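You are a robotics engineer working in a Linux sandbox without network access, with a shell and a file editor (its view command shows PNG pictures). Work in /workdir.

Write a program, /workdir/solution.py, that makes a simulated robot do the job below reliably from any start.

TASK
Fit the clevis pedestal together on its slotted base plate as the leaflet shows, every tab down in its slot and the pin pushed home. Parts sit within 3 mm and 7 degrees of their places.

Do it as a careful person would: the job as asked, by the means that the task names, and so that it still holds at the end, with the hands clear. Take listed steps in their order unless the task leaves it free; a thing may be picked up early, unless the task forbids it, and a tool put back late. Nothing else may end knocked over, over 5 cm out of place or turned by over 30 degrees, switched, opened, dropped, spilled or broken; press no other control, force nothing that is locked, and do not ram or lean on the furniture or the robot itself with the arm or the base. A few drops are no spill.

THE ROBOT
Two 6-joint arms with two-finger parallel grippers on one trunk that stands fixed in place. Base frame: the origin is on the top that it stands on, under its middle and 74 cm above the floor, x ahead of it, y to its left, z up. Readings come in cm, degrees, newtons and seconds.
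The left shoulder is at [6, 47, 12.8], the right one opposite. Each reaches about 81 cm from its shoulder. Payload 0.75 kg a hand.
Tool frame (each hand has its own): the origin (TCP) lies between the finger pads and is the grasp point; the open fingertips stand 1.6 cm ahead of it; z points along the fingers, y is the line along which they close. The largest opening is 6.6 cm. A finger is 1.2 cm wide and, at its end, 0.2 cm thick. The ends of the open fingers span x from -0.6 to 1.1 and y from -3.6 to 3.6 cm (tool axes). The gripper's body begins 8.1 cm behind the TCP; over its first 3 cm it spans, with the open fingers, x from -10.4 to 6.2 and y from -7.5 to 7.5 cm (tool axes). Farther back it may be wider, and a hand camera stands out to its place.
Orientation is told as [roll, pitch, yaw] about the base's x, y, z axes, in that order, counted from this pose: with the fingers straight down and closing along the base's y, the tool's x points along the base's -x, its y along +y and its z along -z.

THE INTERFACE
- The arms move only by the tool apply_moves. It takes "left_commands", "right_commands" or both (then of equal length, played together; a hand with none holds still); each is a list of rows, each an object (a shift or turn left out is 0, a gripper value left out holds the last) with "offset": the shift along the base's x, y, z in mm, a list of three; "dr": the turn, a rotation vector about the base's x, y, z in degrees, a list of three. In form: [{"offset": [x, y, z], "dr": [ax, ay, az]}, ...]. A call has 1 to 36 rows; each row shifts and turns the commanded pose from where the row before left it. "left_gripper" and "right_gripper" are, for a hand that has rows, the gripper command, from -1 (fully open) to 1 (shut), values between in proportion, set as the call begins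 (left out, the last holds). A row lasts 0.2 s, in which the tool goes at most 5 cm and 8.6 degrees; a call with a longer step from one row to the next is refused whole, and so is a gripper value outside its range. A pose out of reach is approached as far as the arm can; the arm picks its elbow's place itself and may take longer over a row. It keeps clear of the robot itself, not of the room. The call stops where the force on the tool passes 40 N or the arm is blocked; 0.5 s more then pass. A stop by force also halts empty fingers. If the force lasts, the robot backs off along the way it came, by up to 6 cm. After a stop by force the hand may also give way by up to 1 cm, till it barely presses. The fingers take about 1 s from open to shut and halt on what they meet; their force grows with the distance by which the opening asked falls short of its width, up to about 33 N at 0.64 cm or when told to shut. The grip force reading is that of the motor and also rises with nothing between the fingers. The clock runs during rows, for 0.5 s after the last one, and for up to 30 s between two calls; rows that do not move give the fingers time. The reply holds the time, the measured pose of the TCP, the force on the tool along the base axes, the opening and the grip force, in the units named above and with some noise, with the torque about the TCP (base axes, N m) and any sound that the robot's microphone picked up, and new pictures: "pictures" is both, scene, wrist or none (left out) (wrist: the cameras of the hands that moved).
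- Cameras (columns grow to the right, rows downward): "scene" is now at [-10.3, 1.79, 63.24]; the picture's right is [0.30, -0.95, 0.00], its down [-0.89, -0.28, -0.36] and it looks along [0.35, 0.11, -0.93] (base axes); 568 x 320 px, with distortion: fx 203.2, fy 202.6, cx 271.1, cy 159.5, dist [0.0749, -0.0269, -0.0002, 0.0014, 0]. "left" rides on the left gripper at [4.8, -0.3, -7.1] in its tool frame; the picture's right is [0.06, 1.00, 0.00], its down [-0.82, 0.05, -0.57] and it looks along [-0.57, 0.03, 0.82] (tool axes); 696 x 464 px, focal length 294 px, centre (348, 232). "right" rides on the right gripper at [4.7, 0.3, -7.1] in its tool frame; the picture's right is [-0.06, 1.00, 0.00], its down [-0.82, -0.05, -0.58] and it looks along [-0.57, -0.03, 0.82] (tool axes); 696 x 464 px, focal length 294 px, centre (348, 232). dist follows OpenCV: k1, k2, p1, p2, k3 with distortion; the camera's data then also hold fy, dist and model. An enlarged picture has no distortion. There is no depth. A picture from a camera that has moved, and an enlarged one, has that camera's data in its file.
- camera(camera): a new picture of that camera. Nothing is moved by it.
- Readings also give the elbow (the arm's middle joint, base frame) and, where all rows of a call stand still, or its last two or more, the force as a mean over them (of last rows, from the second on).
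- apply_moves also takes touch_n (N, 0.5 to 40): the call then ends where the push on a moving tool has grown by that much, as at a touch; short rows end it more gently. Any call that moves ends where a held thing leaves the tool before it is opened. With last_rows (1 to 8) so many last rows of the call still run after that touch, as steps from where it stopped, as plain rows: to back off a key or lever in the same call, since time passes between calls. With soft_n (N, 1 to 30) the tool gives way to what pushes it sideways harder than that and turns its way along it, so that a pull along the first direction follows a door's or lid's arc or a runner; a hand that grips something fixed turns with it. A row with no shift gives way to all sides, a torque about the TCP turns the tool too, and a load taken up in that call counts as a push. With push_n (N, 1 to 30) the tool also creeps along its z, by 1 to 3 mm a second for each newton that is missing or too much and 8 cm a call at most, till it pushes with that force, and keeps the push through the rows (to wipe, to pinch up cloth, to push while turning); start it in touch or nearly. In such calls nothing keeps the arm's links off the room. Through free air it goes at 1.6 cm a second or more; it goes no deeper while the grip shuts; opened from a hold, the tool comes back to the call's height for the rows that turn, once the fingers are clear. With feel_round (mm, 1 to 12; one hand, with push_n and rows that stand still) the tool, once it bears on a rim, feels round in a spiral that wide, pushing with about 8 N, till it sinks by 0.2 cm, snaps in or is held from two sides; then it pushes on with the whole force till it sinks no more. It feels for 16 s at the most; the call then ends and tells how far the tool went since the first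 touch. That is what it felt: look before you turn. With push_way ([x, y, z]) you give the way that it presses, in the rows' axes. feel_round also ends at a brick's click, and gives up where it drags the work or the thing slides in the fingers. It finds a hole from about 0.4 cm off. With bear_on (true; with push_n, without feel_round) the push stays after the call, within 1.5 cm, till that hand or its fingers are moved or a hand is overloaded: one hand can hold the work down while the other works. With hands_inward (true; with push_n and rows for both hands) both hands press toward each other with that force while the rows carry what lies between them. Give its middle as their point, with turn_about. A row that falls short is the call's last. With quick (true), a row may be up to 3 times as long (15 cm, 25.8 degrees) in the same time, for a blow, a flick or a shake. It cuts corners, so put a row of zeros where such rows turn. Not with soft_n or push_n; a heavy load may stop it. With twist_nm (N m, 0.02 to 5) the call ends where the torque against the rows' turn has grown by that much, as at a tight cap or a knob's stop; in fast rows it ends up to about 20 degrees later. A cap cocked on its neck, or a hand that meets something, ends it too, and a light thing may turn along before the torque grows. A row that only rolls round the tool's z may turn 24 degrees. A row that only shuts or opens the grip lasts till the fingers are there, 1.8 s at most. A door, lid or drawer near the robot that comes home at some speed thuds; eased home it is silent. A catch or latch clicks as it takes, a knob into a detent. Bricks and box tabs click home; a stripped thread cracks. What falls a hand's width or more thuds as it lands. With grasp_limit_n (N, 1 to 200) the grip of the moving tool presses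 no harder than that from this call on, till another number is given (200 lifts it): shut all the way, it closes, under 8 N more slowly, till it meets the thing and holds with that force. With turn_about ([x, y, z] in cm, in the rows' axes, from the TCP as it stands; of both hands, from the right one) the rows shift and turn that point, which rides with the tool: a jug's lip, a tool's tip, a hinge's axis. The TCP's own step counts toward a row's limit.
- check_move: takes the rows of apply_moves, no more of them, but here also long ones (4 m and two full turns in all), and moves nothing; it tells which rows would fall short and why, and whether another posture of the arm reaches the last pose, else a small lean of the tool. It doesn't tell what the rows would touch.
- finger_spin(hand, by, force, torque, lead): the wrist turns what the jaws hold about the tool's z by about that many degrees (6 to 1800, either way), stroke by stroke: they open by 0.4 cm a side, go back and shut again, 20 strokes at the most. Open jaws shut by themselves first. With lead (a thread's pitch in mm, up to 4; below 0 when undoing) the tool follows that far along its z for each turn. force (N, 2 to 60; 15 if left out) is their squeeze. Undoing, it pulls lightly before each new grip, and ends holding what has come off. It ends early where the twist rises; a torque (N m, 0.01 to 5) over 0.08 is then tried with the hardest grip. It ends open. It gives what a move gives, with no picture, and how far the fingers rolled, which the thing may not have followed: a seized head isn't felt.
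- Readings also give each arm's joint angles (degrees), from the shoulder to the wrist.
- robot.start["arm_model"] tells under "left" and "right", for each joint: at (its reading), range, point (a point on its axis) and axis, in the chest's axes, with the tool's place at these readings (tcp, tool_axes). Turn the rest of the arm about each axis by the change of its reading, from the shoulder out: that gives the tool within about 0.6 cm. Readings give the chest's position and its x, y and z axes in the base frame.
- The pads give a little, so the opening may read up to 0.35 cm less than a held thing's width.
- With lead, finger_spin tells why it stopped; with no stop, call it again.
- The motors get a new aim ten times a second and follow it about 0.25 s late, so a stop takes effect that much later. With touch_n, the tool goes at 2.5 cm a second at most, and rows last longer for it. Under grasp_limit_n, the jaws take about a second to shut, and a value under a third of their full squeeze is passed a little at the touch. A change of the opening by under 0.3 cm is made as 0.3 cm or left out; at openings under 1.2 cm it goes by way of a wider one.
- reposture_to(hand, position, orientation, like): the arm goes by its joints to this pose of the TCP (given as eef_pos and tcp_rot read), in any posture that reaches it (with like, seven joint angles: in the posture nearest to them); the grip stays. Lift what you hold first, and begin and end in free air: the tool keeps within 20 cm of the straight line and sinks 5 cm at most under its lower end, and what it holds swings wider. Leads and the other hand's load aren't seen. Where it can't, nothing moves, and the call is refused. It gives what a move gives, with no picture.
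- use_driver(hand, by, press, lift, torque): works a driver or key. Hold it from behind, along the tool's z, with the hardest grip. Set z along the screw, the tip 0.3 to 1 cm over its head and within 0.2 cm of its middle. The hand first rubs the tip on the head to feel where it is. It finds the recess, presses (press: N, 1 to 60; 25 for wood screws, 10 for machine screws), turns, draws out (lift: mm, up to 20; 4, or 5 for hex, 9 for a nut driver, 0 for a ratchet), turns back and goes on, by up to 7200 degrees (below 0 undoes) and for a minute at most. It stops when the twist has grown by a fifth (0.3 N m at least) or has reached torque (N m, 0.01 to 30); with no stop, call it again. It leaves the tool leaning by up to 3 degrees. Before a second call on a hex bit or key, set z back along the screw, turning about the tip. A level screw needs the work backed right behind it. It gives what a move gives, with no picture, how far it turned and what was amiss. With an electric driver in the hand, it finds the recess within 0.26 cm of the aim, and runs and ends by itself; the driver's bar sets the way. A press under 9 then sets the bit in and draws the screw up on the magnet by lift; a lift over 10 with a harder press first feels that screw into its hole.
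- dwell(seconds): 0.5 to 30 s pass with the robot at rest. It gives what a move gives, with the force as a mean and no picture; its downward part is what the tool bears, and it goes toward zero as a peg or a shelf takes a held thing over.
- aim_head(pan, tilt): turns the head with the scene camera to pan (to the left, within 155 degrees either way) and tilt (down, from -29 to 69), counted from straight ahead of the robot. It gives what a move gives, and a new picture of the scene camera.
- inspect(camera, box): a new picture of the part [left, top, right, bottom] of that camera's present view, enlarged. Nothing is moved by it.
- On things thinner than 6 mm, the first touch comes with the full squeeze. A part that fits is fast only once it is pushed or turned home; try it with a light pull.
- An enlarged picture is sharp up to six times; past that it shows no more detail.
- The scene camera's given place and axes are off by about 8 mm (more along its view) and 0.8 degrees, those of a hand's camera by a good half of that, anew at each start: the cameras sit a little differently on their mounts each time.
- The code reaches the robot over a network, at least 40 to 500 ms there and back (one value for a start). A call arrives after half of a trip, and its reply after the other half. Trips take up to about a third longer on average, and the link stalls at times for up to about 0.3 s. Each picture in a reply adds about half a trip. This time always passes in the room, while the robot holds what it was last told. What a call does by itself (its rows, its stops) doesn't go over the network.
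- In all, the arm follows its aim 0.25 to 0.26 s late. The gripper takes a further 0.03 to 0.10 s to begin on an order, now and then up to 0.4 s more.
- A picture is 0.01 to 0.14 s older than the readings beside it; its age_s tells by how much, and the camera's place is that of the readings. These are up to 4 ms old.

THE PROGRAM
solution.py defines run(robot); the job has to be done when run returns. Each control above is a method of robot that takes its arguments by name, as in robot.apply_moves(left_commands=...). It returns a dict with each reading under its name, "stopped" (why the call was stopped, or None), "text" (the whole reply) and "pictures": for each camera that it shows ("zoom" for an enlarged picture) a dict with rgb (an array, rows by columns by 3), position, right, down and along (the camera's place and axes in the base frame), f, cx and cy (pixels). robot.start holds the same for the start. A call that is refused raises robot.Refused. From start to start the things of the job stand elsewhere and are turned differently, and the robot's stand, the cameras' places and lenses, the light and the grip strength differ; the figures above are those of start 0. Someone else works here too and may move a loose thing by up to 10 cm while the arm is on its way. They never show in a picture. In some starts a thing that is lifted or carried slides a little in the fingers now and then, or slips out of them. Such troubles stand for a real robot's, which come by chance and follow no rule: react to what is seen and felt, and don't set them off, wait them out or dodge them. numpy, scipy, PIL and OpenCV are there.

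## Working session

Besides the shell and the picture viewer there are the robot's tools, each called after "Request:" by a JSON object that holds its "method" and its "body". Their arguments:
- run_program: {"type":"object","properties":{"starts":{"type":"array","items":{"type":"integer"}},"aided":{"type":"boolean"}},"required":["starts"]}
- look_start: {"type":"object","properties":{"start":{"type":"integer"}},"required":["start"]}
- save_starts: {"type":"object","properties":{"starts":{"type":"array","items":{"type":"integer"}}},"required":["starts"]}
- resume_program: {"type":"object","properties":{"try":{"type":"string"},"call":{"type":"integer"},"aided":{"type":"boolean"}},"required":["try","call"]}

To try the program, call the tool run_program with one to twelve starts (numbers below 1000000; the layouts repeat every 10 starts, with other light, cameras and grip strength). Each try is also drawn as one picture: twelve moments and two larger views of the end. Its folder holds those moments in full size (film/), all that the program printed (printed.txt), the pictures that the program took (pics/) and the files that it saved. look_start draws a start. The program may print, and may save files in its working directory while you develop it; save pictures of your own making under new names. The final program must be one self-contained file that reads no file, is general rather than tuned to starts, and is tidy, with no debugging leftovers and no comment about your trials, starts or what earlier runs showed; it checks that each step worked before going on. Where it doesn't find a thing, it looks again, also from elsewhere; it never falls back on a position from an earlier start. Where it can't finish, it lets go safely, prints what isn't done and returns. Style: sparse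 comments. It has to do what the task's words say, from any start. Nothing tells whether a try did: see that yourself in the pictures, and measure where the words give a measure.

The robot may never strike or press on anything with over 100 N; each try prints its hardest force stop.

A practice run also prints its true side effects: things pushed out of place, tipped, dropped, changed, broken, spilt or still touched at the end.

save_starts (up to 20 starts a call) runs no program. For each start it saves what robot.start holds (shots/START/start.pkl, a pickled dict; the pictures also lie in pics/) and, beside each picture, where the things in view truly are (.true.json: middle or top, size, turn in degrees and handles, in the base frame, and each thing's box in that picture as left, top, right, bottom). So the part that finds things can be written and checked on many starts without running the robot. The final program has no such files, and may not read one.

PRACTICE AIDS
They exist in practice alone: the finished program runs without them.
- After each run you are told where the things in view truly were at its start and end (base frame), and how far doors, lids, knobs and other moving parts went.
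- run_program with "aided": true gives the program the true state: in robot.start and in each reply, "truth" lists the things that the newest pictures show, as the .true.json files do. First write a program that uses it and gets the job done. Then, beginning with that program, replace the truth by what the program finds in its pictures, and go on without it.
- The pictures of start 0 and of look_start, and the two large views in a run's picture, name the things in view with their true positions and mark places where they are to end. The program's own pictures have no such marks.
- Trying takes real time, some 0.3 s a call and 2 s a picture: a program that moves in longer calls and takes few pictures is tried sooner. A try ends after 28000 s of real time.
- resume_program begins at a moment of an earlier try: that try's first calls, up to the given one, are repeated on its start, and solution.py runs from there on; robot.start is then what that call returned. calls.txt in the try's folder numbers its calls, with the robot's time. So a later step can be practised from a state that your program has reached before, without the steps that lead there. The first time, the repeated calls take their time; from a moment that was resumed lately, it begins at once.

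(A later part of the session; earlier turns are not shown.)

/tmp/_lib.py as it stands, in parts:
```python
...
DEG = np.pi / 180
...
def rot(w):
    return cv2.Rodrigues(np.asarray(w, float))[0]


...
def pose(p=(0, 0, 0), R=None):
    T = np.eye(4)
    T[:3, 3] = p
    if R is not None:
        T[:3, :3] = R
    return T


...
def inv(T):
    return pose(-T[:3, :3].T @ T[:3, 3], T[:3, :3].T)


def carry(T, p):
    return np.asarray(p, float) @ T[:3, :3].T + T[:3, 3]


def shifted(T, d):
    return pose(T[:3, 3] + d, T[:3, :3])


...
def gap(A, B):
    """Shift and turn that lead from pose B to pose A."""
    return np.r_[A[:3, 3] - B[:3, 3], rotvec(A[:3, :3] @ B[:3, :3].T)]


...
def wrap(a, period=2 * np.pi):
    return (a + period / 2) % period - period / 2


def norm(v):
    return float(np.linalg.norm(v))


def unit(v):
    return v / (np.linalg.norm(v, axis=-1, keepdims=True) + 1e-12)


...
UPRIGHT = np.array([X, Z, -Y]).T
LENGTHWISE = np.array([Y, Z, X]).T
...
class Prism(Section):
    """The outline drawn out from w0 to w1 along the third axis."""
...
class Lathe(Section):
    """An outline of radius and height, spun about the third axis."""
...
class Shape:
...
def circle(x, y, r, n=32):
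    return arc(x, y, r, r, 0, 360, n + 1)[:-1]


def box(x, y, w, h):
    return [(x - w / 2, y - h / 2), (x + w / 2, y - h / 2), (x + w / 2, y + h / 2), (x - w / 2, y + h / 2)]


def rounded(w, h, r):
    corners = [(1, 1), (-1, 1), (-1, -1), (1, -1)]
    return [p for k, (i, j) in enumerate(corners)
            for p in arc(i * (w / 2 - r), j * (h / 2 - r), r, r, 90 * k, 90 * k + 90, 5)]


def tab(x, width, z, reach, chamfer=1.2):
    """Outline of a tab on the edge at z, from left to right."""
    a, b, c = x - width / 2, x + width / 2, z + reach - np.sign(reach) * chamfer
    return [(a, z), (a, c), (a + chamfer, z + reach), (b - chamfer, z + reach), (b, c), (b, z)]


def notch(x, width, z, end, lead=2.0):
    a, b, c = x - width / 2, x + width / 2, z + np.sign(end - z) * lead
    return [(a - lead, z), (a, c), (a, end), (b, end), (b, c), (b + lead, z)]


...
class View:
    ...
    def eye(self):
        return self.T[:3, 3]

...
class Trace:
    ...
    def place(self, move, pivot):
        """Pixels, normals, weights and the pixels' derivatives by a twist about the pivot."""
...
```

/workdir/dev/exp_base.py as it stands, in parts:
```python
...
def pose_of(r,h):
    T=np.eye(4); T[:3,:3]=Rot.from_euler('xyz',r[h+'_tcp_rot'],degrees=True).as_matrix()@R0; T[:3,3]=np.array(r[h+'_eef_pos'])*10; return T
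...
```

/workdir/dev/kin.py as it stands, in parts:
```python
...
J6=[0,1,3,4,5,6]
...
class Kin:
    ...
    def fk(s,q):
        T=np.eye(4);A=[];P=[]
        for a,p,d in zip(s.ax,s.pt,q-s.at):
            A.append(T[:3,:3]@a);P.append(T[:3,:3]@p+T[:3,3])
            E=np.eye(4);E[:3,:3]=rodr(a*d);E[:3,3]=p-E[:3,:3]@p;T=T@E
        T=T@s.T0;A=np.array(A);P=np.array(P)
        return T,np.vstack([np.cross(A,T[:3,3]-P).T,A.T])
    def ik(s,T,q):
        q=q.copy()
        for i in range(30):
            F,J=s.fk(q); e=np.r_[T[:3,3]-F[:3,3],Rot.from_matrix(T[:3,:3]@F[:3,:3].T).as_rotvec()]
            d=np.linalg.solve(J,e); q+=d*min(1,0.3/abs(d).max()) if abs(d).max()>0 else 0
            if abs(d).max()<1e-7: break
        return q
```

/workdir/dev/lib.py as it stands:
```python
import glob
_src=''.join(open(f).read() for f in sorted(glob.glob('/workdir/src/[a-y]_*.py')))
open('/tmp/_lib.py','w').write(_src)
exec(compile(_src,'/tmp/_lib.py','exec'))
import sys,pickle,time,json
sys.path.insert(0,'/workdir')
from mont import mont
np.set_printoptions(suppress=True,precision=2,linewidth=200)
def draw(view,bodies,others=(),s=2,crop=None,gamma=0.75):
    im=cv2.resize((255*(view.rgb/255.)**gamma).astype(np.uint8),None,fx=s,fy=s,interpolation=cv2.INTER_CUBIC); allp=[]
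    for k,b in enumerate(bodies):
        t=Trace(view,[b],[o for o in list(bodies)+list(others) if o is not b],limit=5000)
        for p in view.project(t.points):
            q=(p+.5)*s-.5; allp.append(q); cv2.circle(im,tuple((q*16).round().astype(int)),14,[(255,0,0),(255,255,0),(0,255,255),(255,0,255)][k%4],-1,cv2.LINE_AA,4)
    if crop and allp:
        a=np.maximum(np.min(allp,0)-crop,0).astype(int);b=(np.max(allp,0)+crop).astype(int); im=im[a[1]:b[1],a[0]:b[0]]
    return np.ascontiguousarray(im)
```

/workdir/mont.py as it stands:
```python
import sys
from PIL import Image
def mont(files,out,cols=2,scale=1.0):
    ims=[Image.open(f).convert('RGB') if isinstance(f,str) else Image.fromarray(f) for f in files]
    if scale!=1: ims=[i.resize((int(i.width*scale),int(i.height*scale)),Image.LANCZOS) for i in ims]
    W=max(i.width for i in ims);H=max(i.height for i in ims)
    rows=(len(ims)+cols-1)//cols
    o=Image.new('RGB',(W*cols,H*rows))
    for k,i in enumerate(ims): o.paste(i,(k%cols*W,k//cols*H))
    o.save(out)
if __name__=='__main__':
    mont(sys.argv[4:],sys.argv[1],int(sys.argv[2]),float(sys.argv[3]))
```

```bash
cd /workdir/dev && cat > kq.py <<'E'
from lib import *
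from exp_base import pose_of
from kin import Kin,J6
run=sys.argv[1]
L=pickle.load(open(f'../runs/{run}/log.pkl','rb')); st=L[0][2]
h='right';K=Kin(st,h);qp=0;t=0
for tag,cmd,r in L[1:70]:
    q=K.ik(pose_of(r,h),np.radians(np.array(r[h+'_joint angles'])[J6])); qc=K.ik(cmd[h],q)
    tau=K.fk(q)[1].T@np.r_[r[h+'_wrist_force'],np.array(r[h+'_moment'])*1000]/1000
    print(tag[:4],'%.1f'%(r['clock']-t),''.join('+' if d>.001 else '-' if d<-.001 else '0' for d in q-qp),((qc-q)/DEG).round(2),'F',r[h+'_wrist_force'],tau.round(1) if tag in('press','side') else '','z',r[h+'_eef_pos'][2],(r['stopped'] or '')[:150]); qp=q;t=r['clock']
E
python kq.py 008_start4
```

```text
rep 1.5 +-++++ [ 0.35 -1.12  0.01 -0.1  -0.19  0.67] F [2.7, 0.4, 1.3]  z 19.46 
rep 1.3 000000 [ 0.34 -1.08 -0.05 -0.1  -0.17  0.66] F [3.7, 1.4, 0.9]  z 19.45 
big 2.8 ++---- [-0.05 -0.15 -1.38 -0.19  0.23 -0.53] F [-1.1, -3.7, -0.4]  z 6.55 
stil 1.4 0+--0- [-0.02 -0.29 -1.16 -0.07  0.17 -0.42] F [-0.5, -4.4, -0.8]  z 6.55 
big 2.9 -+-+++ [-0.22 -1.57 -0.51  0.33 -0.59  0.12] F [-0.5, -1.8, -1.7]  z 9.65 
big 2.2 --+-+- [-0.09 -2.11  0.5  -0.19 -0.29 -0.42] F [1.6, 4.5, -0.4]  z 11.46 
big 1.2 +++--- [ 0.12 -0.2  -0.77 -0.23 -0.13 -0.32] F [-0.3, -3.0, -0.1]  z 6.7 
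big 1.2 ---++- [-0.26 -1.87 -0.84  0.44  0.01 -0.59] F [-0.6, -0.3, -2.6]  z 13.0 
stil 1.3 0+-++- [-0.25 -1.95 -0.39  0.26 -0.34 -0.42] F [-0.1, -0.4, -0.7]  z 13.17 
big 1.6 +-+--+ [ 0.25 -0.82  0.26 -0.36 -0.4   0.53] F [0.3, 1.6, 2.2]  z 7.53 
big 1.2 ++--++ [ 0.08 -0.22 -1.42 -0.17  0.54  0.3 ] F [-2.1, -6.4, -0.6]  z 13.54 
big 1.4 --++-- [-0.31 -1.88  0.39  0.4  -0.57 -0.76] F [1.7, 5.1, -0.1]  z 8.78 
big 2.1 ++-0++ [ 0.38 -0.51 -0.81  0.06  0.02  0.56] F [-0.7, -5.7, -0.6]  z 12.44 
stil 1.4 0+-0++ [ 0.35 -0.78 -0.27  0.06 -0.35  0.41] F [-0.2, -4.2, -1.1]  z 12.48 
big 1.2 --+--+ [-0.25 -1.73  0.54 -0.33 -0.75  0.27] F [0.8, 3.8, -0.2]  z 9.53 
big 2.2 -+++-- [-0.21 -0.3  -0.74  0.   -0.31 -0.63] F [-1.8, -3.8, 0.1]  z 7.12 
big 1.3 ++--+- [ 0.25 -0.18 -1.29 -0.51  0.03 -0.55] F [-1.1, -6.0, -1.0]  z 9.08 
big 1.0 -+-++- [ 0.01 -0.42 -0.84 -0.05 -0.09 -0.62] F [-2.1, -7.5, -0.3]  z 10.18 
stil 1.4 0+-0+- [-0.01 -0.56 -0.6  -0.01 -0.27 -0.23] F [-0.9, -6.8, -0.5]  z 10.17 
big 1.2 --++-+ [ 0.09 -2.01  0.23 -0.13 -0.45  0.73] F [1.7, 6.8, 0.6]  z 11.46 
smal 1.7 +-++-+ [ 0.31 -1.69  0.27 -0.15 -0.64  0.76] F [0.6, 4.2, 0.9]  z 7.03 
smal 1.2 -+-++- [-0.12 -0.12 -1.34  0.01  0.26 -0.47] F [-1.1, -4.6, 0.4]  z 6.46 
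smal 1.2 +-+-++ [ 0.32 -1.63 -0.28 -0.25 -0.13  0.4 ] F [0.4, 3.7, -1.0]  z 7.09 
smal 1.1 -+---- [-0.09 -0.57 -0.15 -0.3  -0.23 -0.2 ] F [-0.8, 1.3, 1.3]  z 7.06 
smal 1.2 +00-++ [ 0.18 -1.01 -0.49  0.04 -0.24  0.24] F [-0.2, -1.0, -1.5]  z 7.09 
smal 1.2 ---++- [-0.06 -1.13 -0.8  -0.07 -0.25 -0.2 ] F [-1.3, -1.8, -1.3]  z 7.35 
smal 1.2 +-++-- [ 0.37 -1.89  0.31 -0.01 -0.68 -0.05] F [1.5, 5.9, -0.9]  z 7.31 
smal 1.1 -0+--- [-0.18 -0.44 -0.12 -0.15 -0.21 -0.09] F [0.0, 0.8, 1.5]  z 6.97 
smal 1.2 0+-++- [-0.12 -0.37 -0.78 -0.04 -0.38 -0.37] F [-1.3, -4.5, -0.9]  z 6.97 
smal 1.2 -00+-0 [-0.05 -1.21 -0.18 -0.14 -0.22  0.37] F [0.6, 3.5, -0.8]  z 6.98 
smal 1.1 +0++-- [ 0.4  -0.57 -0.11 -0.25 -0.28 -0.22] F [0.9, 2.3, 1.7]  z 6.73 
smal 1.2 +-+--+ [ 0.45 -1.47 -0.58 -0.44  0.23  0.89] F [1.3, 4.9, -0.5]  z 5.81 
pre 2.6 -++--+ [-0.13 -0.35 -0.17 -0.07 -0.02  0.3 ] F [0.1, 1.0, 1.5]  z 4.63 
pres 1.4 0++0-0 [-0.11 -0.34  0.03 -0.07 -0.22  0.32] F [-0.6, 1.4, 0.4] [ 0.5 -0.3 -0.5  0.2 -0.2 -0.1] z 4.33 
pres 1.3 0++0-0 [-0.13 -0.28 -0.03 -0.07 -0.22  0.3 ] F [0.4, 0.6, 1.9] [-0.1 -0.9 -0.7 -0.  -0.1 -0. ] z 3.95 
pres 1.4 0++--+ [-0.12 -0.26 -0.17  0.01  0.02  0.18] F [0.4, 0.1, 1.5] [-0.1 -0.7 -0.4 -0.   0.  -0. ] z 3.5 
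pres 1.4 0++0-0 [-0.12 -0.14 -0.15  0.01 -0.12  0.18] F [-0.1, 0.5, 1.9] [ 0.1 -0.9 -0.6  0.1 -0.  -0. ] z 3.21 
pres 1.4 0++0-0 [-0.13 -0.14 -0.19  0.01 -0.08  0.17] F [-0.4, 1.3, 1.6] [ 0.4 -0.8 -0.8  0.2 -0.2 -0.1] z 2.79 
pres 1.3 0++0-0 [-0.12 -0.2  -0.17  0.01 -0.04  0.18] F [-0.1, 1.3, 1.9] [ 0.2 -1.  -0.9  0.1 -0.2 -0. ] z 2.35 
pres 1.4 0+00-0 [-0.09  0.    0.06  0.01 -0.47  0.21] F [-0.6, 0.1, 9.3] [ 0.3 -4.3 -2.4  0.1  0.2 -0. ] z 2.23 
pres 1.4 0-+0-0 [-0.07  0.42  0.16 -0.02 -0.9   0.24] F [-0.7, -3.2, 13.9] [ 0.  -6.1 -2.5  0.   0.9 -0.1] z 2.23 
pres 1.4 0-+0-0 [-0.06  0.83  0.28 -0.05 -1.34  0.26] F [-0.9, -5.1, 18.0] [-0.1 -7.8 -2.9  0.   1.3 -0.1] z 2.23 
pres 1.3 0-+--0 [-0.08  1.26  0.38  0.03 -1.73  0.21] F [-2.7, -8.3, 22.8] [ 0.3 -9.6 -2.9  0.2  2.1 -0.1] z 2.23 
pres 1.4 0-+0-0 [-0.07  1.68  0.48  0.   -2.16  0.23] F [-2.9, -9.8, 26.8] [  0.3 -11.3  -3.4   0.2   2.5  -0.1] z 2.23 
pres 1.4 0-+0-0 [-0.07  2.12  0.53 -0.03 -2.14  0.24] F [-3.3, -10.6, 32.3] [  0.4 -13.8  -4.6   0.3   2.6  -0.1] z 2.22 
pres 1.0 000+-0 [-0.07  2.52  0.7  -0.12 -2.42  0.28] F [0.9, 2.7, 1.2] [-0.1 -0.8 -1.2 -0.  -0.5  0. ] z 2.23 stopped in row 3 (right hand): the force on the tool passed its limit at 40 N (the readings are from after the stop); the commanded pose is now the me
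pres 1.3 00+--+ [-0.11  2.93  0.8  -0.04 -2.81  0.11] F [0.1, 0.0, 7.7] [-0.  -3.6 -2.   0.   0.1 -0. ] z 2.22 
pres 1.4 000+-0 [-0.1   3.33  0.96 -0.12 -3.08  0.15] F [-1.0, -0.6, 11.1] [ 0.4 -5.1 -2.6  0.2  0.3 -0. ] z 2.23 
pres 1.4 0-+0-0 [-0.13  3.82  0.93 -0.07 -3.33  0.1 ] F [-0.4, -3.1, 15.0] [-0.2 -6.6 -2.8  0.   0.8 -0. ] z 2.23 
side 1.4 -00+-- [-0.41  3.98  0.66 -0.21 -3.14 -0.02] F [-2.3, -5.6, 12.8] [ 0.4 -5.3 -1.3  0.2  1.3  0. ] z 2.24 
side 1.3 000+0- [-0.72  4.1   0.45 -0.33 -3.07  0.03] F [-2.2, -6.5, 12.2] [ 0.3 -5.  -1.   0.2  1.4 -0. ] z 2.24 
side 1.4 00-+0- [-1.01  4.19  0.26 -0.45 -3.   -0.01] F [-4.2, -9.0, 13.4] [ 0.9 -5.3 -0.4  0.4  2.   0. ] z 2.23 
side 1.4 00-+0- [-1.31  4.29  0.06 -0.56 -2.94 -0.06] F [-5.3, -9.6, 13.3] [ 1.3 -5.2 -0.1  0.6  2.1  0. ] z 2.23 
side 1.4 00+0-0 [-0.97  4.2   0.22 -0.56 -3.    0.28] F [-4.9, -8.7, 13.1] [ 1.3 -5.2 -0.3  0.6  2.  -0. ] z 2.22 
side 1.3 000000 [-0.63  4.06  0.47 -0.56 -3.11  0.62] F [-3.3, -6.6, 13.9] [ 0.8 -5.7 -1.2  0.4  1.6 -0.1] z 2.22 
side 1.4 00000+ [-0.28  3.93  0.71 -0.56 -3.23  0.76] F [-2.3, -5.0, 14.1] [ 0.6 -6.  -1.9  0.3  1.2 -0.1] z 2.22 
side 1.4 000-0+ [ 0.02  3.82  0.92 -0.44 -3.29  0.82] F [-0.3, -3.3, 14.0] [-0.1 -6.1 -2.5 -0.   0.8 -0.1] z 2.22 
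side 1.4 0+--++ [ 0.16  4.2   0.17 -0.38 -3.12  0.83] F [-2.8, -11.9, 13.8] [-0.  -5.2  0.4  0.1  2.5 -0.1] z 2.22 
side 1.3 0+--++ [ 0.26  4.26 -0.01 -0.27 -2.97  0.77] F [-2.9, -10.8, 13.8] [ 0.1 -5.5 -0.1  0.1  2.3 -0.1] z 2.22 
side 1.4 0+--++ [ 0.36  4.2   0.06 -0.2  -3.16  0.75] F [-2.3, -12.2, 13.4] [-0.3 -5.2  0.4 -0.1  2.5 -0.1] z 2.23 
side 1.4 ++-0++ [ 0.42  4.22 -0.06 -0.15 -2.85  0.68] F [-1.4, -11.5, 13.6] [-0.7 -5.5 -0.1 -0.2  2.3 -0.1] z 2.23 
side 1.4 0-+0-0 [ 0.26  3.59  1.16 -0.13 -3.12  0.52] F [0.0, -2.7, 13.2] [-0.3 -6.1 -2.6 -0.   0.7 -0.1] z 2.24 
side 1.3 0-+0-0 [ 0.14  3.42  1.51 -0.17 -2.38  0.42] F [0.5, 3.9, 11.0] [ 0.2 -5.7 -4.2  0.1 -0.7  0. ] z 2.24 
side 1.4 0-+--0 [-0.01  3.45  1.55 -0.09 -1.92  0.25] F [1.9, 7.9, 9.0] [ 0.  -5.3 -5.2  0.1 -1.7  0.1] z 2.26 
side 1.4 0-+0-0 [-0.16  3.39  1.69 -0.09 -2.01  0.1 ] F [1.8, 6.9, 9.4] [-0.1 -5.3 -5.   0.1 -1.5  0.1] z 2.25 
up 1.7 0--0+- [-0.14  0.84  1.31 -0.14 -2.81  0.2 ] F [-0.6, 0.3, -2.9]  z 6.95 
touc 1.6 00+0-0 [ -0.16   5.77   5.07  -0.16 -10.26   0.19] F [0.6, 0.2, -0.4]  z 6.86 stopped in row 5 (right hand): the force on the tool changed by as much as was asked; the commanded pose now lies on the row's line, as far along as t
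afte 1.3 00000+ [ 0.    0.02 -0.03  0.    0.01 -0.1 ] F [0.8, 1.6, 0.2]  z 6.86 
back 2.8 --+++- [ 0.12 -0.49  1.71 -0.58 -1.15  0.07] F [0.8, 2.4, 0.2]  z 20.65 
```

```bash
cd /workdir/dev && python kq.py 005_start8 | cut -c1-110; python - <<'E'
import pickle
for s in (1,4):
  L=pickle.load(open(f'../runs/008_start{s}/log.pkl','rb'))
  for tag,c,r in L:
    if r.get('stopped'): print(tag,r['stopped'])
print(L[1][2]['text'][-400:])
E
```

```text
a 4.2 +++++- [ 0.77  0.85 -1.23 -0.38  0.26 -0.1 ] F [-0.5, -3.6, -2.2]  z 19.93 
b 1.6 +++0-+ [ 0.6   0.74 -0.43 -0.35  0.13  0.72] F [-0.5, 1.5, 1.0]  z 10.33 
dwel 1.5 0+0000 [ 0.58  0.64 -0.49 -0.32  0.18  0.69] F [-0.3, 0.2, 1.2]  z 10.23 
dwel 1.6 00+0-- [ 0.56  0.64 -0.56 -0.32  0.25  0.76] F [0.2, 0.2, 1.9]  z 10.2 
dwel 1.5 000000 [ 0.55  0.59 -0.56 -0.29  0.21  0.75] F [-0.1, -0.3, 1.3]  z 10.16 
zero 0.8 000000 [ 0.54  0.59 -0.58 -0.29  0.23  0.74] F [0.4, -0.5, 0.9]  z 10.15 
zero 0.8 000+0- [ 0.59  0.59 -0.59 -0.39  0.22  0.82] F [0.1, 0.2, 1.4]  z 10.14 
01 0.7 000000 [ 0.38  0.65 -0.73 -0.39  0.29  0.61] F [0.5, 0.0, -0.2]  z 10.12 
01 0.8 0+-0+0 [ 0.17  0.66 -0.75 -0.36  0.2   0.39] F [-0.3, -1.8, 0.3]  z 10.12 
01 0.8 0+000+ [-0.02  0.63 -0.88 -0.33  0.27  0.09] F [-0.8, -2.3, -0.1]  z 10.03 
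01 0.7 -0-0+- [-0.01  0.65 -0.93 -0.31  0.2   0.09] F [-0.2, -3.0, 1.6]  z 10.02 
01 0.8 -+00+- [-0.05  0.6  -1.   -0.35  0.1   0.07] F [-1.4, -2.5, -0.1]  z 9.95 
01 0.8 -0000- [ 0.    0.68 -1.16 -0.35  0.18  0.12] F [-1.4, -2.7, -0.8]  z 9.93 
01 0.7 -+-000 [-0.13  0.6  -1.2  -0.32  0.21 -0.02] F [-1.4, -3.8, -0.8]  z 9.85 
01 0.8 -+-0+- [-0.1   0.58 -1.14 -0.32  0.16 -0.  ] F [-1.6, -4.2, -0.6]  z 9.87 
01 0.8 -0-0+- [-0.14  0.63 -1.17 -0.31  0.14  0.07] F [-2.1, -4.2, -0.4]  z 9.89 
01 0.8 -+-00- [-0.12  0.65 -1.18 -0.31  0.13  0.08] F [-2.1, -3.4, -1.2]  z 9.9 
0-1 0.7 0000-0 [ 0.1   0.61 -1.11 -0.34  0.19  0.31] F [-1.6, -1.7, 0.3]  z 9.91 
0-1 0.8 00-000 [ 0.29  0.5  -0.93 -0.34  0.13  0.51] F [-0.1, -1.7, -0.2]  z 9.91 
0-1 0.8 000000 [ 0.48  0.41 -0.79 -0.34  0.08  0.69] F [-0.8, -0.5, 0.3]  z 9.91 
0-1 0.7 000000 [ 0.67  0.31 -0.66 -0.34  0.05  0.88] F [0.9, -0.3, 0.4]  z 9.9 
0-1 0.8 +0+--+ [ 0.53  0.26 -0.61 -0.27  0.17  0.72] F [0.4, 0.9, 0.1]  z 9.89 
0-1 0.8 +0000+ [ 0.63  0.16 -0.48 -0.27  0.14  0.82] F [1.3, 1.5, -0.3]  z 9.88 
0-1 0.7 +0000+ [ 0.59  0.12 -0.41 -0.28  0.11  0.69] F [1.2, 1.9, 1.7]  z 9.89 
0-1 0.8 +000-+ [ 0.61  0.05 -0.35 -0.28  0.13  0.7 ] F [0.0, 1.7, 0.1]  z 9.86 
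0-1 0.8 +0++0+ [ 0.7  -0.04 -0.31 -0.35  0.04  0.82] F [0.9, 2.9, 1.0]  z 9.82 
0-1 0.7 +-+00+ [ 0.66 -0.05 -0.27 -0.35  0.02  0.77] F [1.8, 3.3, 0.7]  z 9.83 
11 0.8 +0000+ [ 0.59  0.18 -0.66 -0.35  0.18  0.71] F [0.6, 2.3, 0.6]  z 9.81 
11 0.8 000000 [ 0.62  0.45 -1.07 -0.35  0.31  0.74] F [-0.3, -2.6, 0.8]  z 9.81 
11 0.7 +000+0 [ 0.58  0.71 -1.42 -0.32  0.31  0.79] F [-1.2, -4.0, -0.5]  z 9.83 
11 0.8 ++-0++ [ 0.58  0.63 -1.28 -0.32  0.25  0.68] F [-0.1, -3.7, 0.1]  z 9.84 
11 0.8 0+-0+0 [ 0.62  0.62 -1.16 -0.35  0.24  0.73] F [-1.5, -5.0, -0.7]  z 9.89 
11 0.7 0+-000 [ 0.61  0.63 -1.33 -0.35  0.39  0.83] F [-0.6, -4.2, -0.4]  z 9.82 
11 0.8 ++-0++ [ 0.59  0.66 -1.36 -0.32  0.31  0.79] F [-0.6, -3.8, 0.0]  z 9.82 
11 0.8 0+-0++ [ 0.59  0.66 -1.37 -0.32  0.32  0.69] F [0.0, -4.1, -0.8]  z 9.82 
11 0.7 ++-0+0 [ 0.52  0.69 -1.46 -0.32  0.38  0.73] F [-0.7, -4.5, -0.1]  z 9.8 
11 0.8 0+-0+0 [ 0.53  0.58 -1.28 -0.32  0.3   0.73] F [-0.9, -4.7, -0.9]  z 9.81 
1-1 0.8 000000 [ 0.46  0.3  -0.82 -0.32  0.13  0.66] F [-0.6, -2.2, -0.3]  z 9.82 
1-1 0.8 000--0 [ 0.38  0.07 -0.47 -0.25  0.13  0.56] F [0.5, 1.2, 0.0]  z 9.82 
1-1 0.7 --++-- [ 0.39 -0.13 -0.41 -0.32  0.14  0.59] F [0.6, 2.9, 1.2]  z 9.7 
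1-1 0.8 00+0-0 [ 0.31 -0.42 -0.36 -0.34  0.06  0.52] F [0.8, 3.6, -0.4]  z 9.51 
1-1 0.8 00+0-0 [ 0.23 -0.69 -0.31 -0.29  0.1   0.42] F [1.3, 3.9, -0.6]  z 9.33 
1-1 0.7 0-+0-0 [ 0.17 -0.67 -0.42 -0.29  0.19  0.36] F [1.3, 4.2, -0.5]  z 9.29 
1-1 0.8 0-+0-0 [ 0.15 -0.85 -0.19 -0.29  0.14  0.34] F [1.6, 4.3, 0.0]  z 9.27 
1-1 0.8 0-+0-0 [ 0.08 -0.78 -0.28 -0.29  0.16  0.27] F [0.7, 4.7, -0.5]  z 9.28 
1-1 0.7 0-+0-0 [ 0.05 -0.77 -0.28 -0.29  0.15  0.25] F [1.8, 4.5, -0.8]  z 9.29 
1-1 0.8 0-+0-0 [-0.01 -0.73 -0.35 -0.29  0.17  0.19] F [1.3, 4.7, -0.1]  z 9.29 
21 0.8 0-00+0 [ 0.02 -0.64 -0.49 -0.32  0.32  0.23] F [1.2, 3.6, -1.1]  z 9.44 
21 0.7 0-00+0 [ 0.   -0.54 -0.63 -0.29  0.27  0.19] F [0.1, 3.6, -1.4]  z 9.59 
21 0.8 00+0+0 [ 0.01 -0.61 -0.86 -0.34  0.34  0.22] F [0.7, 2.2, -1.8]  z 9.58 
21 0.8 0-00+0 [ 0.02 -0.63 -0.98 -0.28  0.3   0.2 ] F [0.0, 2.1, -1.5]  z 9.65 
21 0.8 0000+0 [ 0.01 -0.68 -1.15 -0.23  0.33  0.17] F [0.2, 1.4, -2.4]  z 9.68 
21 0.7 00-0+0 [ 0.05 -0.78 -1.18 -0.27  0.23  0.22] F [0.9, 1.2, -2.0]  z 9.75 
21 0.8 0--0+0 [ 0.03 -0.68 -1.29 -0.27  0.23  0.21] F [-0.5, 0.0, -2.3]  z 9.92 
21 0.8 0--0+0 [ 0.04 -0.64 -1.31 -0.27  0.23  0.21] F [-0.1, 0.6, -3.1]  z 10.08 
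21 0.7 00-0+0 [ 0.06 -0.71 -1.18 -0.32  0.36  0.26] F [-0.5, -0.6, -2.0]  z 10.24 
21 0.8 0--0+0 [ 0.08 -0.69 -1.24 -0.3   0.3   0.26] F [0.0, 0.3, -2.6]  z 10.38 
2-1 0.8 000000 [ 0.1  -0.58 -1.03 -0.32  0.08  0.29] F [-0.2, 1.1, -1.8]  z 10.41 
2-1 0.8 0000-0 [ 0.08 -0.46 -0.89 -0.3   0.13  0.27] F [0.3, 1.3, -1.4]  z 10.42 
2-1 0.7 000--0 [ 0.06 -0.39 -0.68 -0.23 -0.03  0.22] F [-0.4, 0.9, -0.3]  z 10.43 
2-1 0.8 000+-- [ 0.11 -0.32 -0.45 -0.31 -0.03  0.3 ] F [0.4, 2.7, 0.5]  z 10.44 
2-1 0.7 00+0-0 [ 0.08 -0.19 -0.36 -0.27 -0.04  0.26] F [0.9, 3.5, 0.3]  z 10.43 
2-1 0.8 0000-0 [ 0.08 -0.08 -0.24 -0.25  0.05  0.26] F [0.1, 2.6, 0.9]  z 10.42 
2-1 0.8 00+0-0 [ 0.1  -0.   -0.16 -0.28 -0.01  0.29] F [0.3, 2.3, 1.7]  z 10.37 
2-1 0.8 00+0-0 [ 0.1   0.05 -0.28 -0.25 -0.04  0.28] F [0.2, 2.5, 0.0]  z 10.2 
2-1 0.7 00+0-0 [ 0.08  0.16 -0.28 -0.31  0.04  0.28] F [-0.4, 2.0, 1.0]  z 10.13 
2-1 0.8 00+--0 [ 0.07  0.25 -0.23 -0.23  0.03  0.25] F [0.6, 1.4, 0.5]  z 10.07 
press stopped in row 2 (right hand): the force on the tool passed its limit at 43 N (the readings are from after the stop); the commanded pose is now the measured one
press stopped in row 3 (left hand): the force on the tool passed its limit at 40 N (the readings are from after the stop); the commanded pose is now the measured one
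touch stopped in row 4 (left hand): the force on the tool changed by as much as was asked; the commanded pose now lies on the row's line, as far along as the tool got
press stopped in row 3 (right hand): the force on the tool passed its limit at 40 N (the readings are from after the stop); the commanded pose is now the measured one
touch stopped in row 5 (right hand): the force on the tool changed by as much as was asked; the commanded pose now lies on the row's line, as far along as the tool got
press stopped in row 2 (left hand): the force on the tool passed its limit at 45 N (the readings are from after the stop); the commanded pose is now the measured one
touch stopped in row 5 (left hand): the force on the tool changed by as much as was asked; the commanded pose now lies on the row's line, as far along as the tool got
ght_eef_pos: [28.14, -30.06, 19.46]
right_tcp_rot: [-0.7, 1.1, 0.3]
right_wrist_force: [2.7, 0.4, 1.3]
right_moment: [-0.02, 0.07, 0.04]
right_width: 6.6
right_grasp_force: 0.0
right_joint angles: [37.3, -13.9, 0.0, 111.4, 0.1, 83.8, 36.9]
right_elbow: [4.89, -47.91, 43.4]
chest position: [-0.01, 0.0, 12.8]
chest axes: [[1.0, 0.0, 0.0], [0.0, 1.0, 0.0], [0.0, 0.0, 1.0]]
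head pan, tilt: [7.8, 68.8]Traceback (most recent call last):
  File "/workdir/dev/kq.py", line 8, in <module>
    q=K.ik(pose_of(r,h),np.radians(np.array(r[h+'_joint angles'])[J6])); qc=K.ik(cmd[h],q)
           ~~~~~~~^^^^^
  File "/workdir/dev/exp_base.py", line 5, in pose_of
    T=np.eye(4); T[:3,:3]=Rot.from_euler('xyz',r[h+'_tcp_rot'],degrees=True).as_matrix()@R0; T[:3,3]=np.array(r[h+'_eef_pos'])*10; return T
                                               ~^^^^^^^^^^^^^^
KeyError: 'right_tcp_rot'
```

```bash
cd /workdir
cat > src/c_parts.py <<'E'
# ---------------------------------------------------------------- the parts

PLATE, TAB, WEB = 6.0, 5.5, 50.0
PAIR = (-1, 1)


def upright(outline, *holes, thickness=5.0):
    return Shape(Prism([outline, *holes], -thickness / 2, thickness / 2, UPRIGHT, 1.0))


WEB_SLOTS = [box(23 * i, 18 * j, 22.5, 5.5) for i in PAIR for j in PAIR]
BASE = Shape(Prism([rounded(190, 130, 3.5), *WEB_SLOTS, *(box(66 * i, 0, 24.5, 5.5) for i in PAIR),
                    *(box(45 * i, 40 * j, 5.5, 16.5) for i in (-1, 0, 1) for j in PAIR),
                    *(circle(78 * i, 48 * j, 7.25) for i in PAIR for j in PAIR)], -PLATE, 0))
TOP = Shape(Prism([rounded(120, 56, 3.2), *WEB_SLOTS, *(box(13 * i, 0, 6.5, 20.5) for i in PAIR)], -3, 3, step=1.0))
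LONG = upright([(-60, 0), *tab(-23, 22, 0, -TAB), *tab(23, 22, 0, -TAB), (60, 0)]
               + [(-60, WEB), *notch(-45, 5.6, WEB, 24.7), *tab(-23, 22, WEB, TAB), *notch(0, 5.6, WEB, 24.7),
                  *tab(23, 22, WEB, TAB), *notch(45, 5.6, WEB, 24.7), (60, WEB)][::-1])
CROSS = upright([(-55, 0), *tab(-40, 16, 0, -TAB), *notch(-18, 5.6, 0, 25.3), *notch(18, 5.6, 0, 25.3),
                 *tab(40, 16, 0, -TAB), (55, 0), (55, 8), (28, WEB), (-28, WEB), (-55, 8)])
GUSSET = upright([(-20, 0), *tab(-2, 24, 0, -TAB), (20, 0), (20, 8), (-8, 44), (-20, 44)])
LUG_SIDE = [(22, 0), (19.9, 27.5), (18.1, 34.5), (13.7, 40.5), (7.3, 44.5)]
LUG = upright([*tab(0, 20, 0, -TAB), *LUG_SIDE, (0, 46), *((-x, z) for x, z in LUG_SIDE[::-1])],
              circle(0, 26, 8.4), thickness=6.0)
BOSS = Shape(Lathe([(4.4, -TAB), (5.8, -TAB), (7, -4.3), (7, 0), (11, 0), (11, 13), (10, 14), (5.3, 14), (4.4, 13.1)]))
PIN = Shape(Lathe([(0, -14), (10.5, -14), (12, -12.5), (12, 0), (8, 0), (8, 53.5), (5.5, 56), (0, 56)], LENGTHWISE))


E
cat > src/e_arm.py <<'E'
# ---------------------------------------------------------------- the arms

DOWN = np.diag([-1.0, 1, -1])
WIDEST = 66.0
JOINTS = [0, 1, 3, 4, 5, 6]


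class Trouble(Exception):
    pass


class Link:
    """The robot and its newest readings."""

    def __init__(self, robot):
        self.robot, self.readings = robot, robot.start

    def call(self, control, **arguments):
        try:
            reply = getattr(self.robot, control)(**arguments)
        except self.robot.Refused as refusal:
            raise Trouble(f'{control} was refused: {refusal}')
        if 'left_eef_pos' in reply:
            self.readings = reply
        return reply


class Chain:
    """An arm's kinematics."""

    def __init__(self, model, chest):
        self.rest, self.limits = (np.array(model[key])[JOINTS] * DEG for key in ('at', 'range'))
        self.axes, self.points = unit(np.array(model['axis'])[JOINTS]), np.array(model['point'])[JOINTS] * 10 + chest
        self.tool = pose(np.array(model['tcp']) * 10 + chest,
                         Rotation.from_matrix(np.array(model['tool_axes']).T).as_matrix())
        self.shoulder, elbow, wrist = self.points[[1, 2, 4]]
        self.wrist = carry(inv(self.tool), wrist)
        self.span = norm(elbow - self.shoulder) + norm(wrist - elbow)

    def frames(self, q):
        """The tool's pose, and each joint's axis and a point on it."""
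        R, t, axes, points = np.eye(3), np.zeros(3), np.empty((6, 3)), np.empty((6, 3))
        for k, angle in enumerate(q - self.rest):
            axes[k], points[k] = R @ self.axes[k], R @ self.points[k] + t
            R = R @ rot(self.axes[k] * angle)
            t = points[k] - R @ self.points[k]
        return pose(t, R) @ self.tool, axes, points

    def forward(self, q):
        return self.frames(q)[0]

    def twists(self, q, pivot):
        _, axes, points = self.frames(q)
        return np.vstack([np.cross(axes, pivot - points).T, axes.T])

    def inverse(self, T, q):
        for _ in range(40):
            now, axes, points = self.frames(q)
            J = np.vstack([np.cross(axes, now[:3, 3] - points).T / 300, axes.T])
            step = np.linalg.solve(J.T @ J + 1e-7 * np.eye(6), J.T @ (gap(T, now) / [300, 300, 300, 1, 1, 1]))
            size = np.abs(step).max()
            q = q + step * min(1, 0.5 / (size + 1e-12))
            if size < 1e-5:
                break
        return q

    def posture(self, T):
        """Joint angles that reach T with room to spare, or None."""
        ray = carry(T, self.wrist) - self.shoulder
        if norm(ray) > 0.985 * self.span or norm(ray[:2]) < 110:
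            return None
        q = self.inverse(T, np.array([np.arctan2(ray[1], ray[0]) * self.axes[0, 2], 0.3, 1.5, 0, 1.2, 0]))
        q = wrap(q if wrap(q[4]) > 0 else q * [1, 1, 1, 1, -1, 1] + [0, 0, 0, np.pi, 0, np.pi])
        inside = (q > self.limits[:, 0] + 4 * DEG).all() and (q < self.limits[:, 1] - 4 * DEG).all()
        regular = q[4] > 15 * DEG and abs(q[3]) < 120 * DEG
        return q if inside and regular and norm(gap(T, self.forward(q))) < 0.01 else None


class Arm:
    """Moves one hand to true poses, allowing for the offsets, the sag and the friction of its joints."""

    def __init__(self, link, name):
        self.link, self.name = link, name
        start = link.robot.start
        self.chain = Chain(start['arm_model'][name], np.array(start['chest position']) * 10)
        self.side = np.sign(self.chain.shoulder[1])
        self.offsets = np.zeros(6)
        self.aim = self.told()
        self.lag = np.array([[0, -0.9, -0.5, 0, -0.2, 0], [0.3, 0.7, 0.55, 0.2, 0.17, 0.35]]).T * DEG
        self.lag_cov = np.tile(np.diag([0.3, 0.15]) ** 2 * DEG ** 2, (6, 1, 1))
        self.drift = np.zeros(6)
        self.opening = WIDEST

    def reading(self, key):
        return np.array(self.link.readings[f'{self.name}_{key}'], float)

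    def told(self):
        turn = Rotation.from_euler('xyz', self.reading('tcp_rot'), degrees=True).as_matrix()
        return pose(self.reading('eef_pos') * 10, turn @ DOWN)

    def joints(self, told=None):
        return self.chain.inverse(self.told() if told is None else told, self.reading('joint angles')[JOINTS] * DEG)

    @property
    def T(self):
        return self.chain.forward(self.joints() + self.offsets)

    @property
    def width(self):
        return float(self.reading('width')) * 10

    def reaches(self, T):
        return self.chain.posture(T) is not None

    def anchor(self, position):
        """Goes to a pose by the joints, after which the commanded pose is known exactly."""
        self.link.call('reposture_to', hand=self.name, position=[v / 10 for v in position], orientation=[0, 0, 0])
        self.aim, self.drift = pose(position, DOWN), np.zeros(6)

    def send(self, aims, **options):
        """Plays the commanded poses, one to a row; tells whether they all ran."""
        rows = []
        for aim in aims:
            step = gap(aim, self.aim)
            count = int(max(norm(step[:3]) / 48, norm(step[3:]) / (8.3 * DEG))) + 1
            rows += [{'offset': (step[:3] / count).tolist(), 'dr': (step[3:] / DEG / count).tolist()}] * count
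            self.aim = aim
        options[self.name + '_gripper'] = float(np.clip(1 - 2 * self.opening / WIDEST, -1, 1))
        for first in range(0, len(rows), 36):
            options[self.name + '_commands'] = rows[first:first + 36]
            stopped = self.link.call('apply_moves', **options)['stopped']
            if stopped:
                self.aim, self.drift = self.told(), np.zeros(6)
                raise Trouble(stopped)

    def grip(self, opening, **options):
        self.opening = opening
        self.send([self.aim], **options)
        self.lag_cov[:, 0, 0] += (0.1 * DEG) ** 2

    def follow(self, path, start=None, learn=True):
        """Leads the joints through the path, each commanded ahead by what it is known to trail."""
        first = before = self.joints() if start is None else start
        aims = []
        for q in path:
            self.drift = np.clip(self.drift + (q - before) / (0.02 * DEG), -1, 1)
            aims.append(self.chain.forward(q + self.lag[:, 0] + self.lag[:, 1] * self.drift))
            before = q
        self.send(aims)
        far = min(norm((before - first)[1:5]), 0.5)
        self.lag_cov += np.diag([0.04 + 0.5 * far, 0.02 + 0.05 * far]) ** 2 * DEG ** 2
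        short = before - self.joints()
        for k in np.nonzero((np.abs(self.drift) == 1) & (np.abs(short) < 1.5 * DEG) & learn)[0]:
            h, cov = np.array([1, self.drift[k]]), self.lag_cov[k]
            gain = cov @ h / (h @ cov @ h + ((0.07 + 0.2 * far) * DEG) ** 2)
            self.lag[k] += gain * short[k]
            self.lag_cov[k] = cov - np.outer(gain, h @ cov)

    def line(self, q, goal, speed, finish):
        """Joint angles along a straight line, with steps that begin gently and end at about finish mm."""
        q, end = q + self.offsets, self.chain.posture(goal)
        start = self.chain.forward(q)
        if end is None or norm(gap(goal, start) / [60, 60, 60, 0.3, 0.3, 0.3]) < 1:
            end = self.chain.inverse(goal, q)
        if norm(gap(goal, self.chain.forward(end))) > 0.1:
            raise Trouble(f'a pose is out of the {self.name} arm\'s reach')
        length = max(norm(gap(goal, start)[:3]), 280 * norm(gap(goal, start)[3:]), 200 * np.abs(end - q).max(), 0.01)
        left, step = [0.0], min(finish, speed)
        while left[-1] + step < length:
            left.append(left[-1] + step)
            step = min(1.7 * step, speed, max(0.5 * (length - left[-1]), 8))
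        path = []
        for part in 1 - np.array(left[::-1]) / length:
            between = q + (end - q) * part
            T = pose(start[:3, 3] + (goal - start)[:3, 3] * part, self.chain.forward(between)[:3, :3])
            path.append(self.chain.inverse(T, between) - self.offsets)
        return path

    def move(self, *goals, speed=40.0, finish=1.0, learn=True):
        path = [self.joints()]
        for k, goal in enumerate(goals, 1):
            path += self.line(path[-1], goal, speed, finish if k == len(goals) else 6.0)
        self.follow(path[1:], learn=learn)

    def settle(self, goal, within=0.6, point=(0, 0, 0), tries=4):
        """Corrects until the given point of the tool is that near to its place."""
        for _ in range(tries):
            T = self.T
            if norm(carry(T, point) - carry(goal, point)) < within and norm(gap(T, goal)[3:]) < 0.7 * within * DEG:
                break
            self.move(goal, speed=3.0, finish=0.5)


E
cat > build.py <<'E'
import glob,sys
files=sorted(glob.glob('/workdir/src/[a-y]_*.py'))+sys.argv[1:]
open('/workdir/solution.py','w').write(''.join(open(f).read() for f in files).rstrip()+'\n')
E
cat > dev/x_settle.py <<'E'
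def run(robot):
    import pickle
    np.set_printoptions(suppress=True,precision=2,linewidth=200)
    link=Link(robot); rng=np.random.default_rng(0); log=open('log.txt','w')
    arms=[Arm(link,h) for h in('right','left')]
    for a in arms: a.anchor([280,300*a.side,200])
    for a in arms:
        def rep(tag,G):
            e=gap(a.T,G); eq=(a.joints()-a.chain.inverse(G,a.joints()))/DEG
            print(a.name[0],tag,'%.1f'%link.readings['clock'],e[:3],e[3:]/DEG,'|',eq,a.drift,file=log,flush=True)
        for k in range(7):
            G=pose(np.r_[180,0,100]+rng.uniform(-1,1,3)*[40,60,20],rot(Z*(rng.uniform(-50,50)-45*a.side)*DEG)@DOWN)
            a.move(G); rep('big',G)
            for i in range(3): a.move(G,speed=3,finish=.5); rep('  s',G)
            G=shifted(G,[0,0,-25]); a.move(G,speed=6); rep('  d',G)
            G=shifted(G,[0,0,-5]); a.move(G,speed=1); rep('  e',G)
            link.call('dwell',seconds=2); rep('  w',G)
        print(a.lag.T/DEG,file=log)
        a.move(pose([280,300*a.side,200],DOWN))
E
python build.py dev/x_settle.py && cd dev && python - <<'E'
from lib import *
st=pickle.load(open('../shots/4/start.pkl','rb'))
class R: start=st
a=Arm(Link(R),'left'); print(a.joints()/DEG, a.chain.span, a.chain.wrist)
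t=time.time()
for y in range(-180,180,30):
    q=a.chain.posture(pose([170,0,60],rot(Z*y*DEG)@DOWN)); print(y,None if q is None else q/DEG)
print(time.time()-t)
p=a.line(a.joints(),pose([170,0,60],rot(-Z*1.5)@DOWN),40,1); print(np.linalg.norm(np.diff([a.chain.forward(q)[:3,3] for q in [a.joints()]+p],axis=0),axis=1))
E
```

```text
[12.22 -6.2  88.45  0.03 98.81 12.19] 605.8680764945404 [  -0.17   -0.04 -199.73]
-180 [  76.83   29.56   79.88   -0.05   70.55 -103.19]
-150 [ 76.83  29.57  79.86  -0.05  70.58 -73.19]
-120 [ 76.82  29.58  79.85  -0.03  70.6  -43.2 ]
-90 [ 76.82  29.58  79.84  -0.01  70.62 -13.22]
-60 [76.81 29.58 79.84  0.01 70.62 16.77]
-30 [76.81 29.58 79.85  0.04 70.6  46.76]
0 [76.8  29.57 79.87  0.05 70.57 76.75]
30 [ 76.81  29.56  79.88   0.05  70.54 106.75]
60 [ 76.81  29.55  79.9    0.03  70.52 136.76]
90 [ 76.81  29.55  79.9    0.01  70.5  166.77]
120 [  76.82   29.55   79.9    -0.02   70.5  -163.21]
150 [  76.83   29.55   79.89   -0.04   70.52 -133.2 ]
0.027012109756469727
[ 2.32  8.   10.32 20.64 40.   40.   40.   40.   40.   40.   40.   40.   40.   40.   24.14 14.2   8.35  4.91  2.89  1.7   1.  ]
```

Request:
{"method": "run_program", "body": {"starts": [4,6], "aided": true}}

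```text
start 4: the program ran to its end; ended at 193 s after 102 calls; force stops 0; side effects: none; picture: runs/009_start4/film.png
truly, at the start (base frame, cm): slotted base plate middle [18.1, -0.6, 0.3], turned 84.0 degrees; long web middle [14.0, -18.0, 3.7], turned -180.0 degrees; end gusset middle [6.0, 17.7, 3.1], turned 180.0 degrees; clevis lug middle [6.0, 26.8, 3.2], turned -180.0 degrees; long web middle [14.0, -22.5, 3.7], turned -180.0 degrees; end gusset middle [6.0, 22.2, 3.1], turned 180.0 degrees; clevis lug middle [6.0, 31.3, 3.2], turned -180.0 degrees; cross web middle [14.0, -27.0, 3.4], turned -180.0 degrees; cross web middle [14.0, -31.5, 3.4], turned -180.0 degrees; cross web middle [14.0, -36.0, 3.4], turned -180.0 degrees; threaded boss middle [29.7, 12.1, 1.0], turned 87.0 degrees; threaded boss middle [30.8, 22.3, 1.0], turned 58.0 degrees; threaded boss middle [24.1, 21.7, 1.0], turned 127.0 degrees; threaded boss middle [25.2, 29.2, 1.0], turned 76.0 degrees; top plate middle [15.0, 21.5, 2.1], turned 90.0 degrees; clevis pin middle [15.0, 34.0, 2.2], turned 90.0 degrees
truly, at the end (base frame, cm): slotted base plate middle [18.1, -0.6, 0.3], turned 84.0 degrees; long web middle [14.0, -18.0, 3.7], turned -180.0 degrees; end gusset middle [6.0, 17.7, 3.1], turned 180.0 degrees; clevis lug middle [6.0, 26.8, 3.2], turned -180.0 degrees; long web middle [14.0, -22.5, 3.7], turned -180.0 degrees; end gusset middle [6.0, 22.2, 3.1], turned 180.0 degrees; clevis lug middle [6.0, 31.3, 3.2], turned -180.0 degrees; cross web middle [14.0, -27.0, 3.4], turned -180.0 degrees; cross web middle [14.0, -31.5, 3.4], turned -180.0 degrees; cross web middle [14.0, -36.0, 3.4], turned -180.0 degrees; threaded boss middle [29.7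, 12.1, 1.0], turned 87.0 degrees; threaded boss middle [30.8, 22.3, 1.0], turned 58.0 degrees; threaded boss middle [24.1, 21.7, 1.0], turned 127.0 degrees; threaded boss middle [25.2, 29.2, 1.0], turned 76.0 degrees; top plate middle [15.0, 21.5, 2.1], turned 90.0 degrees; clevis pin middle [15.0, 34.0, 2.2], turned 90.0 degrees

start 6: the program ran to its end; ended at 194 s after 102 calls; force stops 0; side effects: none; picture: runs/009_start6/film.png
truly, at the start (base frame, cm): slotted base plate middle [16.2, -2.0, 0.3], turned 96.0 degrees; long web middle [19.0, -18.0, 3.7], turned -180.0 degrees; end gusset middle [11.0, 17.7, 3.1], turned 180.0 degrees; clevis lug middle [11.0, 26.8, 3.2], turned -180.0 degrees; long web middle [19.0, -22.5, 3.7], turned -180.0 degrees; end gusset middle [11.0, 22.2, 3.1], turned 180.0 degrees; clevis lug middle [11.0, 31.3, 3.2], turned -180.0 degrees; cross web middle [19.0, -27.0, 3.4], turned -180.0 degrees; cross web middle [19.0, -31.5, 3.4], turned -180.0 degrees; cross web middle [19.0, -36.0, 3.4], turned -180.0 degrees; threaded boss middle [29.0, 12.3, 1.0], turned 107.0 degrees; threaded boss middle [29.8, 18.7, 1.0], turned 68.0 degrees; threaded boss middle [28.1, 26.9, 1.0], turned 76.0 degrees; threaded boss middle [25.1, 41.1, 1.0], turned 122.0 degrees; top plate middle [20.0, 21.5, 2.1], turned 90.0 degrees; clevis pin middle [20.0, 34.0, 2.2], turned 90.0 degrees
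truly, at the end (base frame, cm): slotted base plate middle [16.2, -2.0, 0.3], turned 96.0 degrees; long web middle [19.0, -18.0, 3.7], turned -180.0 degrees; end gusset middle [11.0, 17.7, 3.1], turned 180.0 degrees; clevis lug middle [11.0, 26.8, 3.2], turned -180.0 degrees; long web middle [19.0, -22.5, 3.7], turned -180.0 degrees; end gusset middle [11.0, 22.2, 3.1], turned 180.0 degrees; clevis lug middle [11.0, 31.3, 3.2], turned -180.0 degrees; cross web middle [19.0, -27.0, 3.4], turned -180.0 degrees; cross web middle [19.0, -31.5, 3.4], turned -180.0 degrees; cross web middle [19.0, -36.0, 3.4], turned -180.0 degrees; threaded boss middle [29.0, 12.3, 1.0], turned 107.0 degrees; threaded boss middle [29.8, 18.7, 1.0], turned 68.0 degrees; threaded boss middle [28.1, 26.9, 1.0], turned 76.0 degrees; threaded boss middle [25.1, 41.1, 1.0], turned 122.0 degrees; top plate middle [20.0, 21.5, 2.1], turned 90.0 degrees; clevis pin middle [20.0, 34.0, 2.2], turned 90.0 degrees
```

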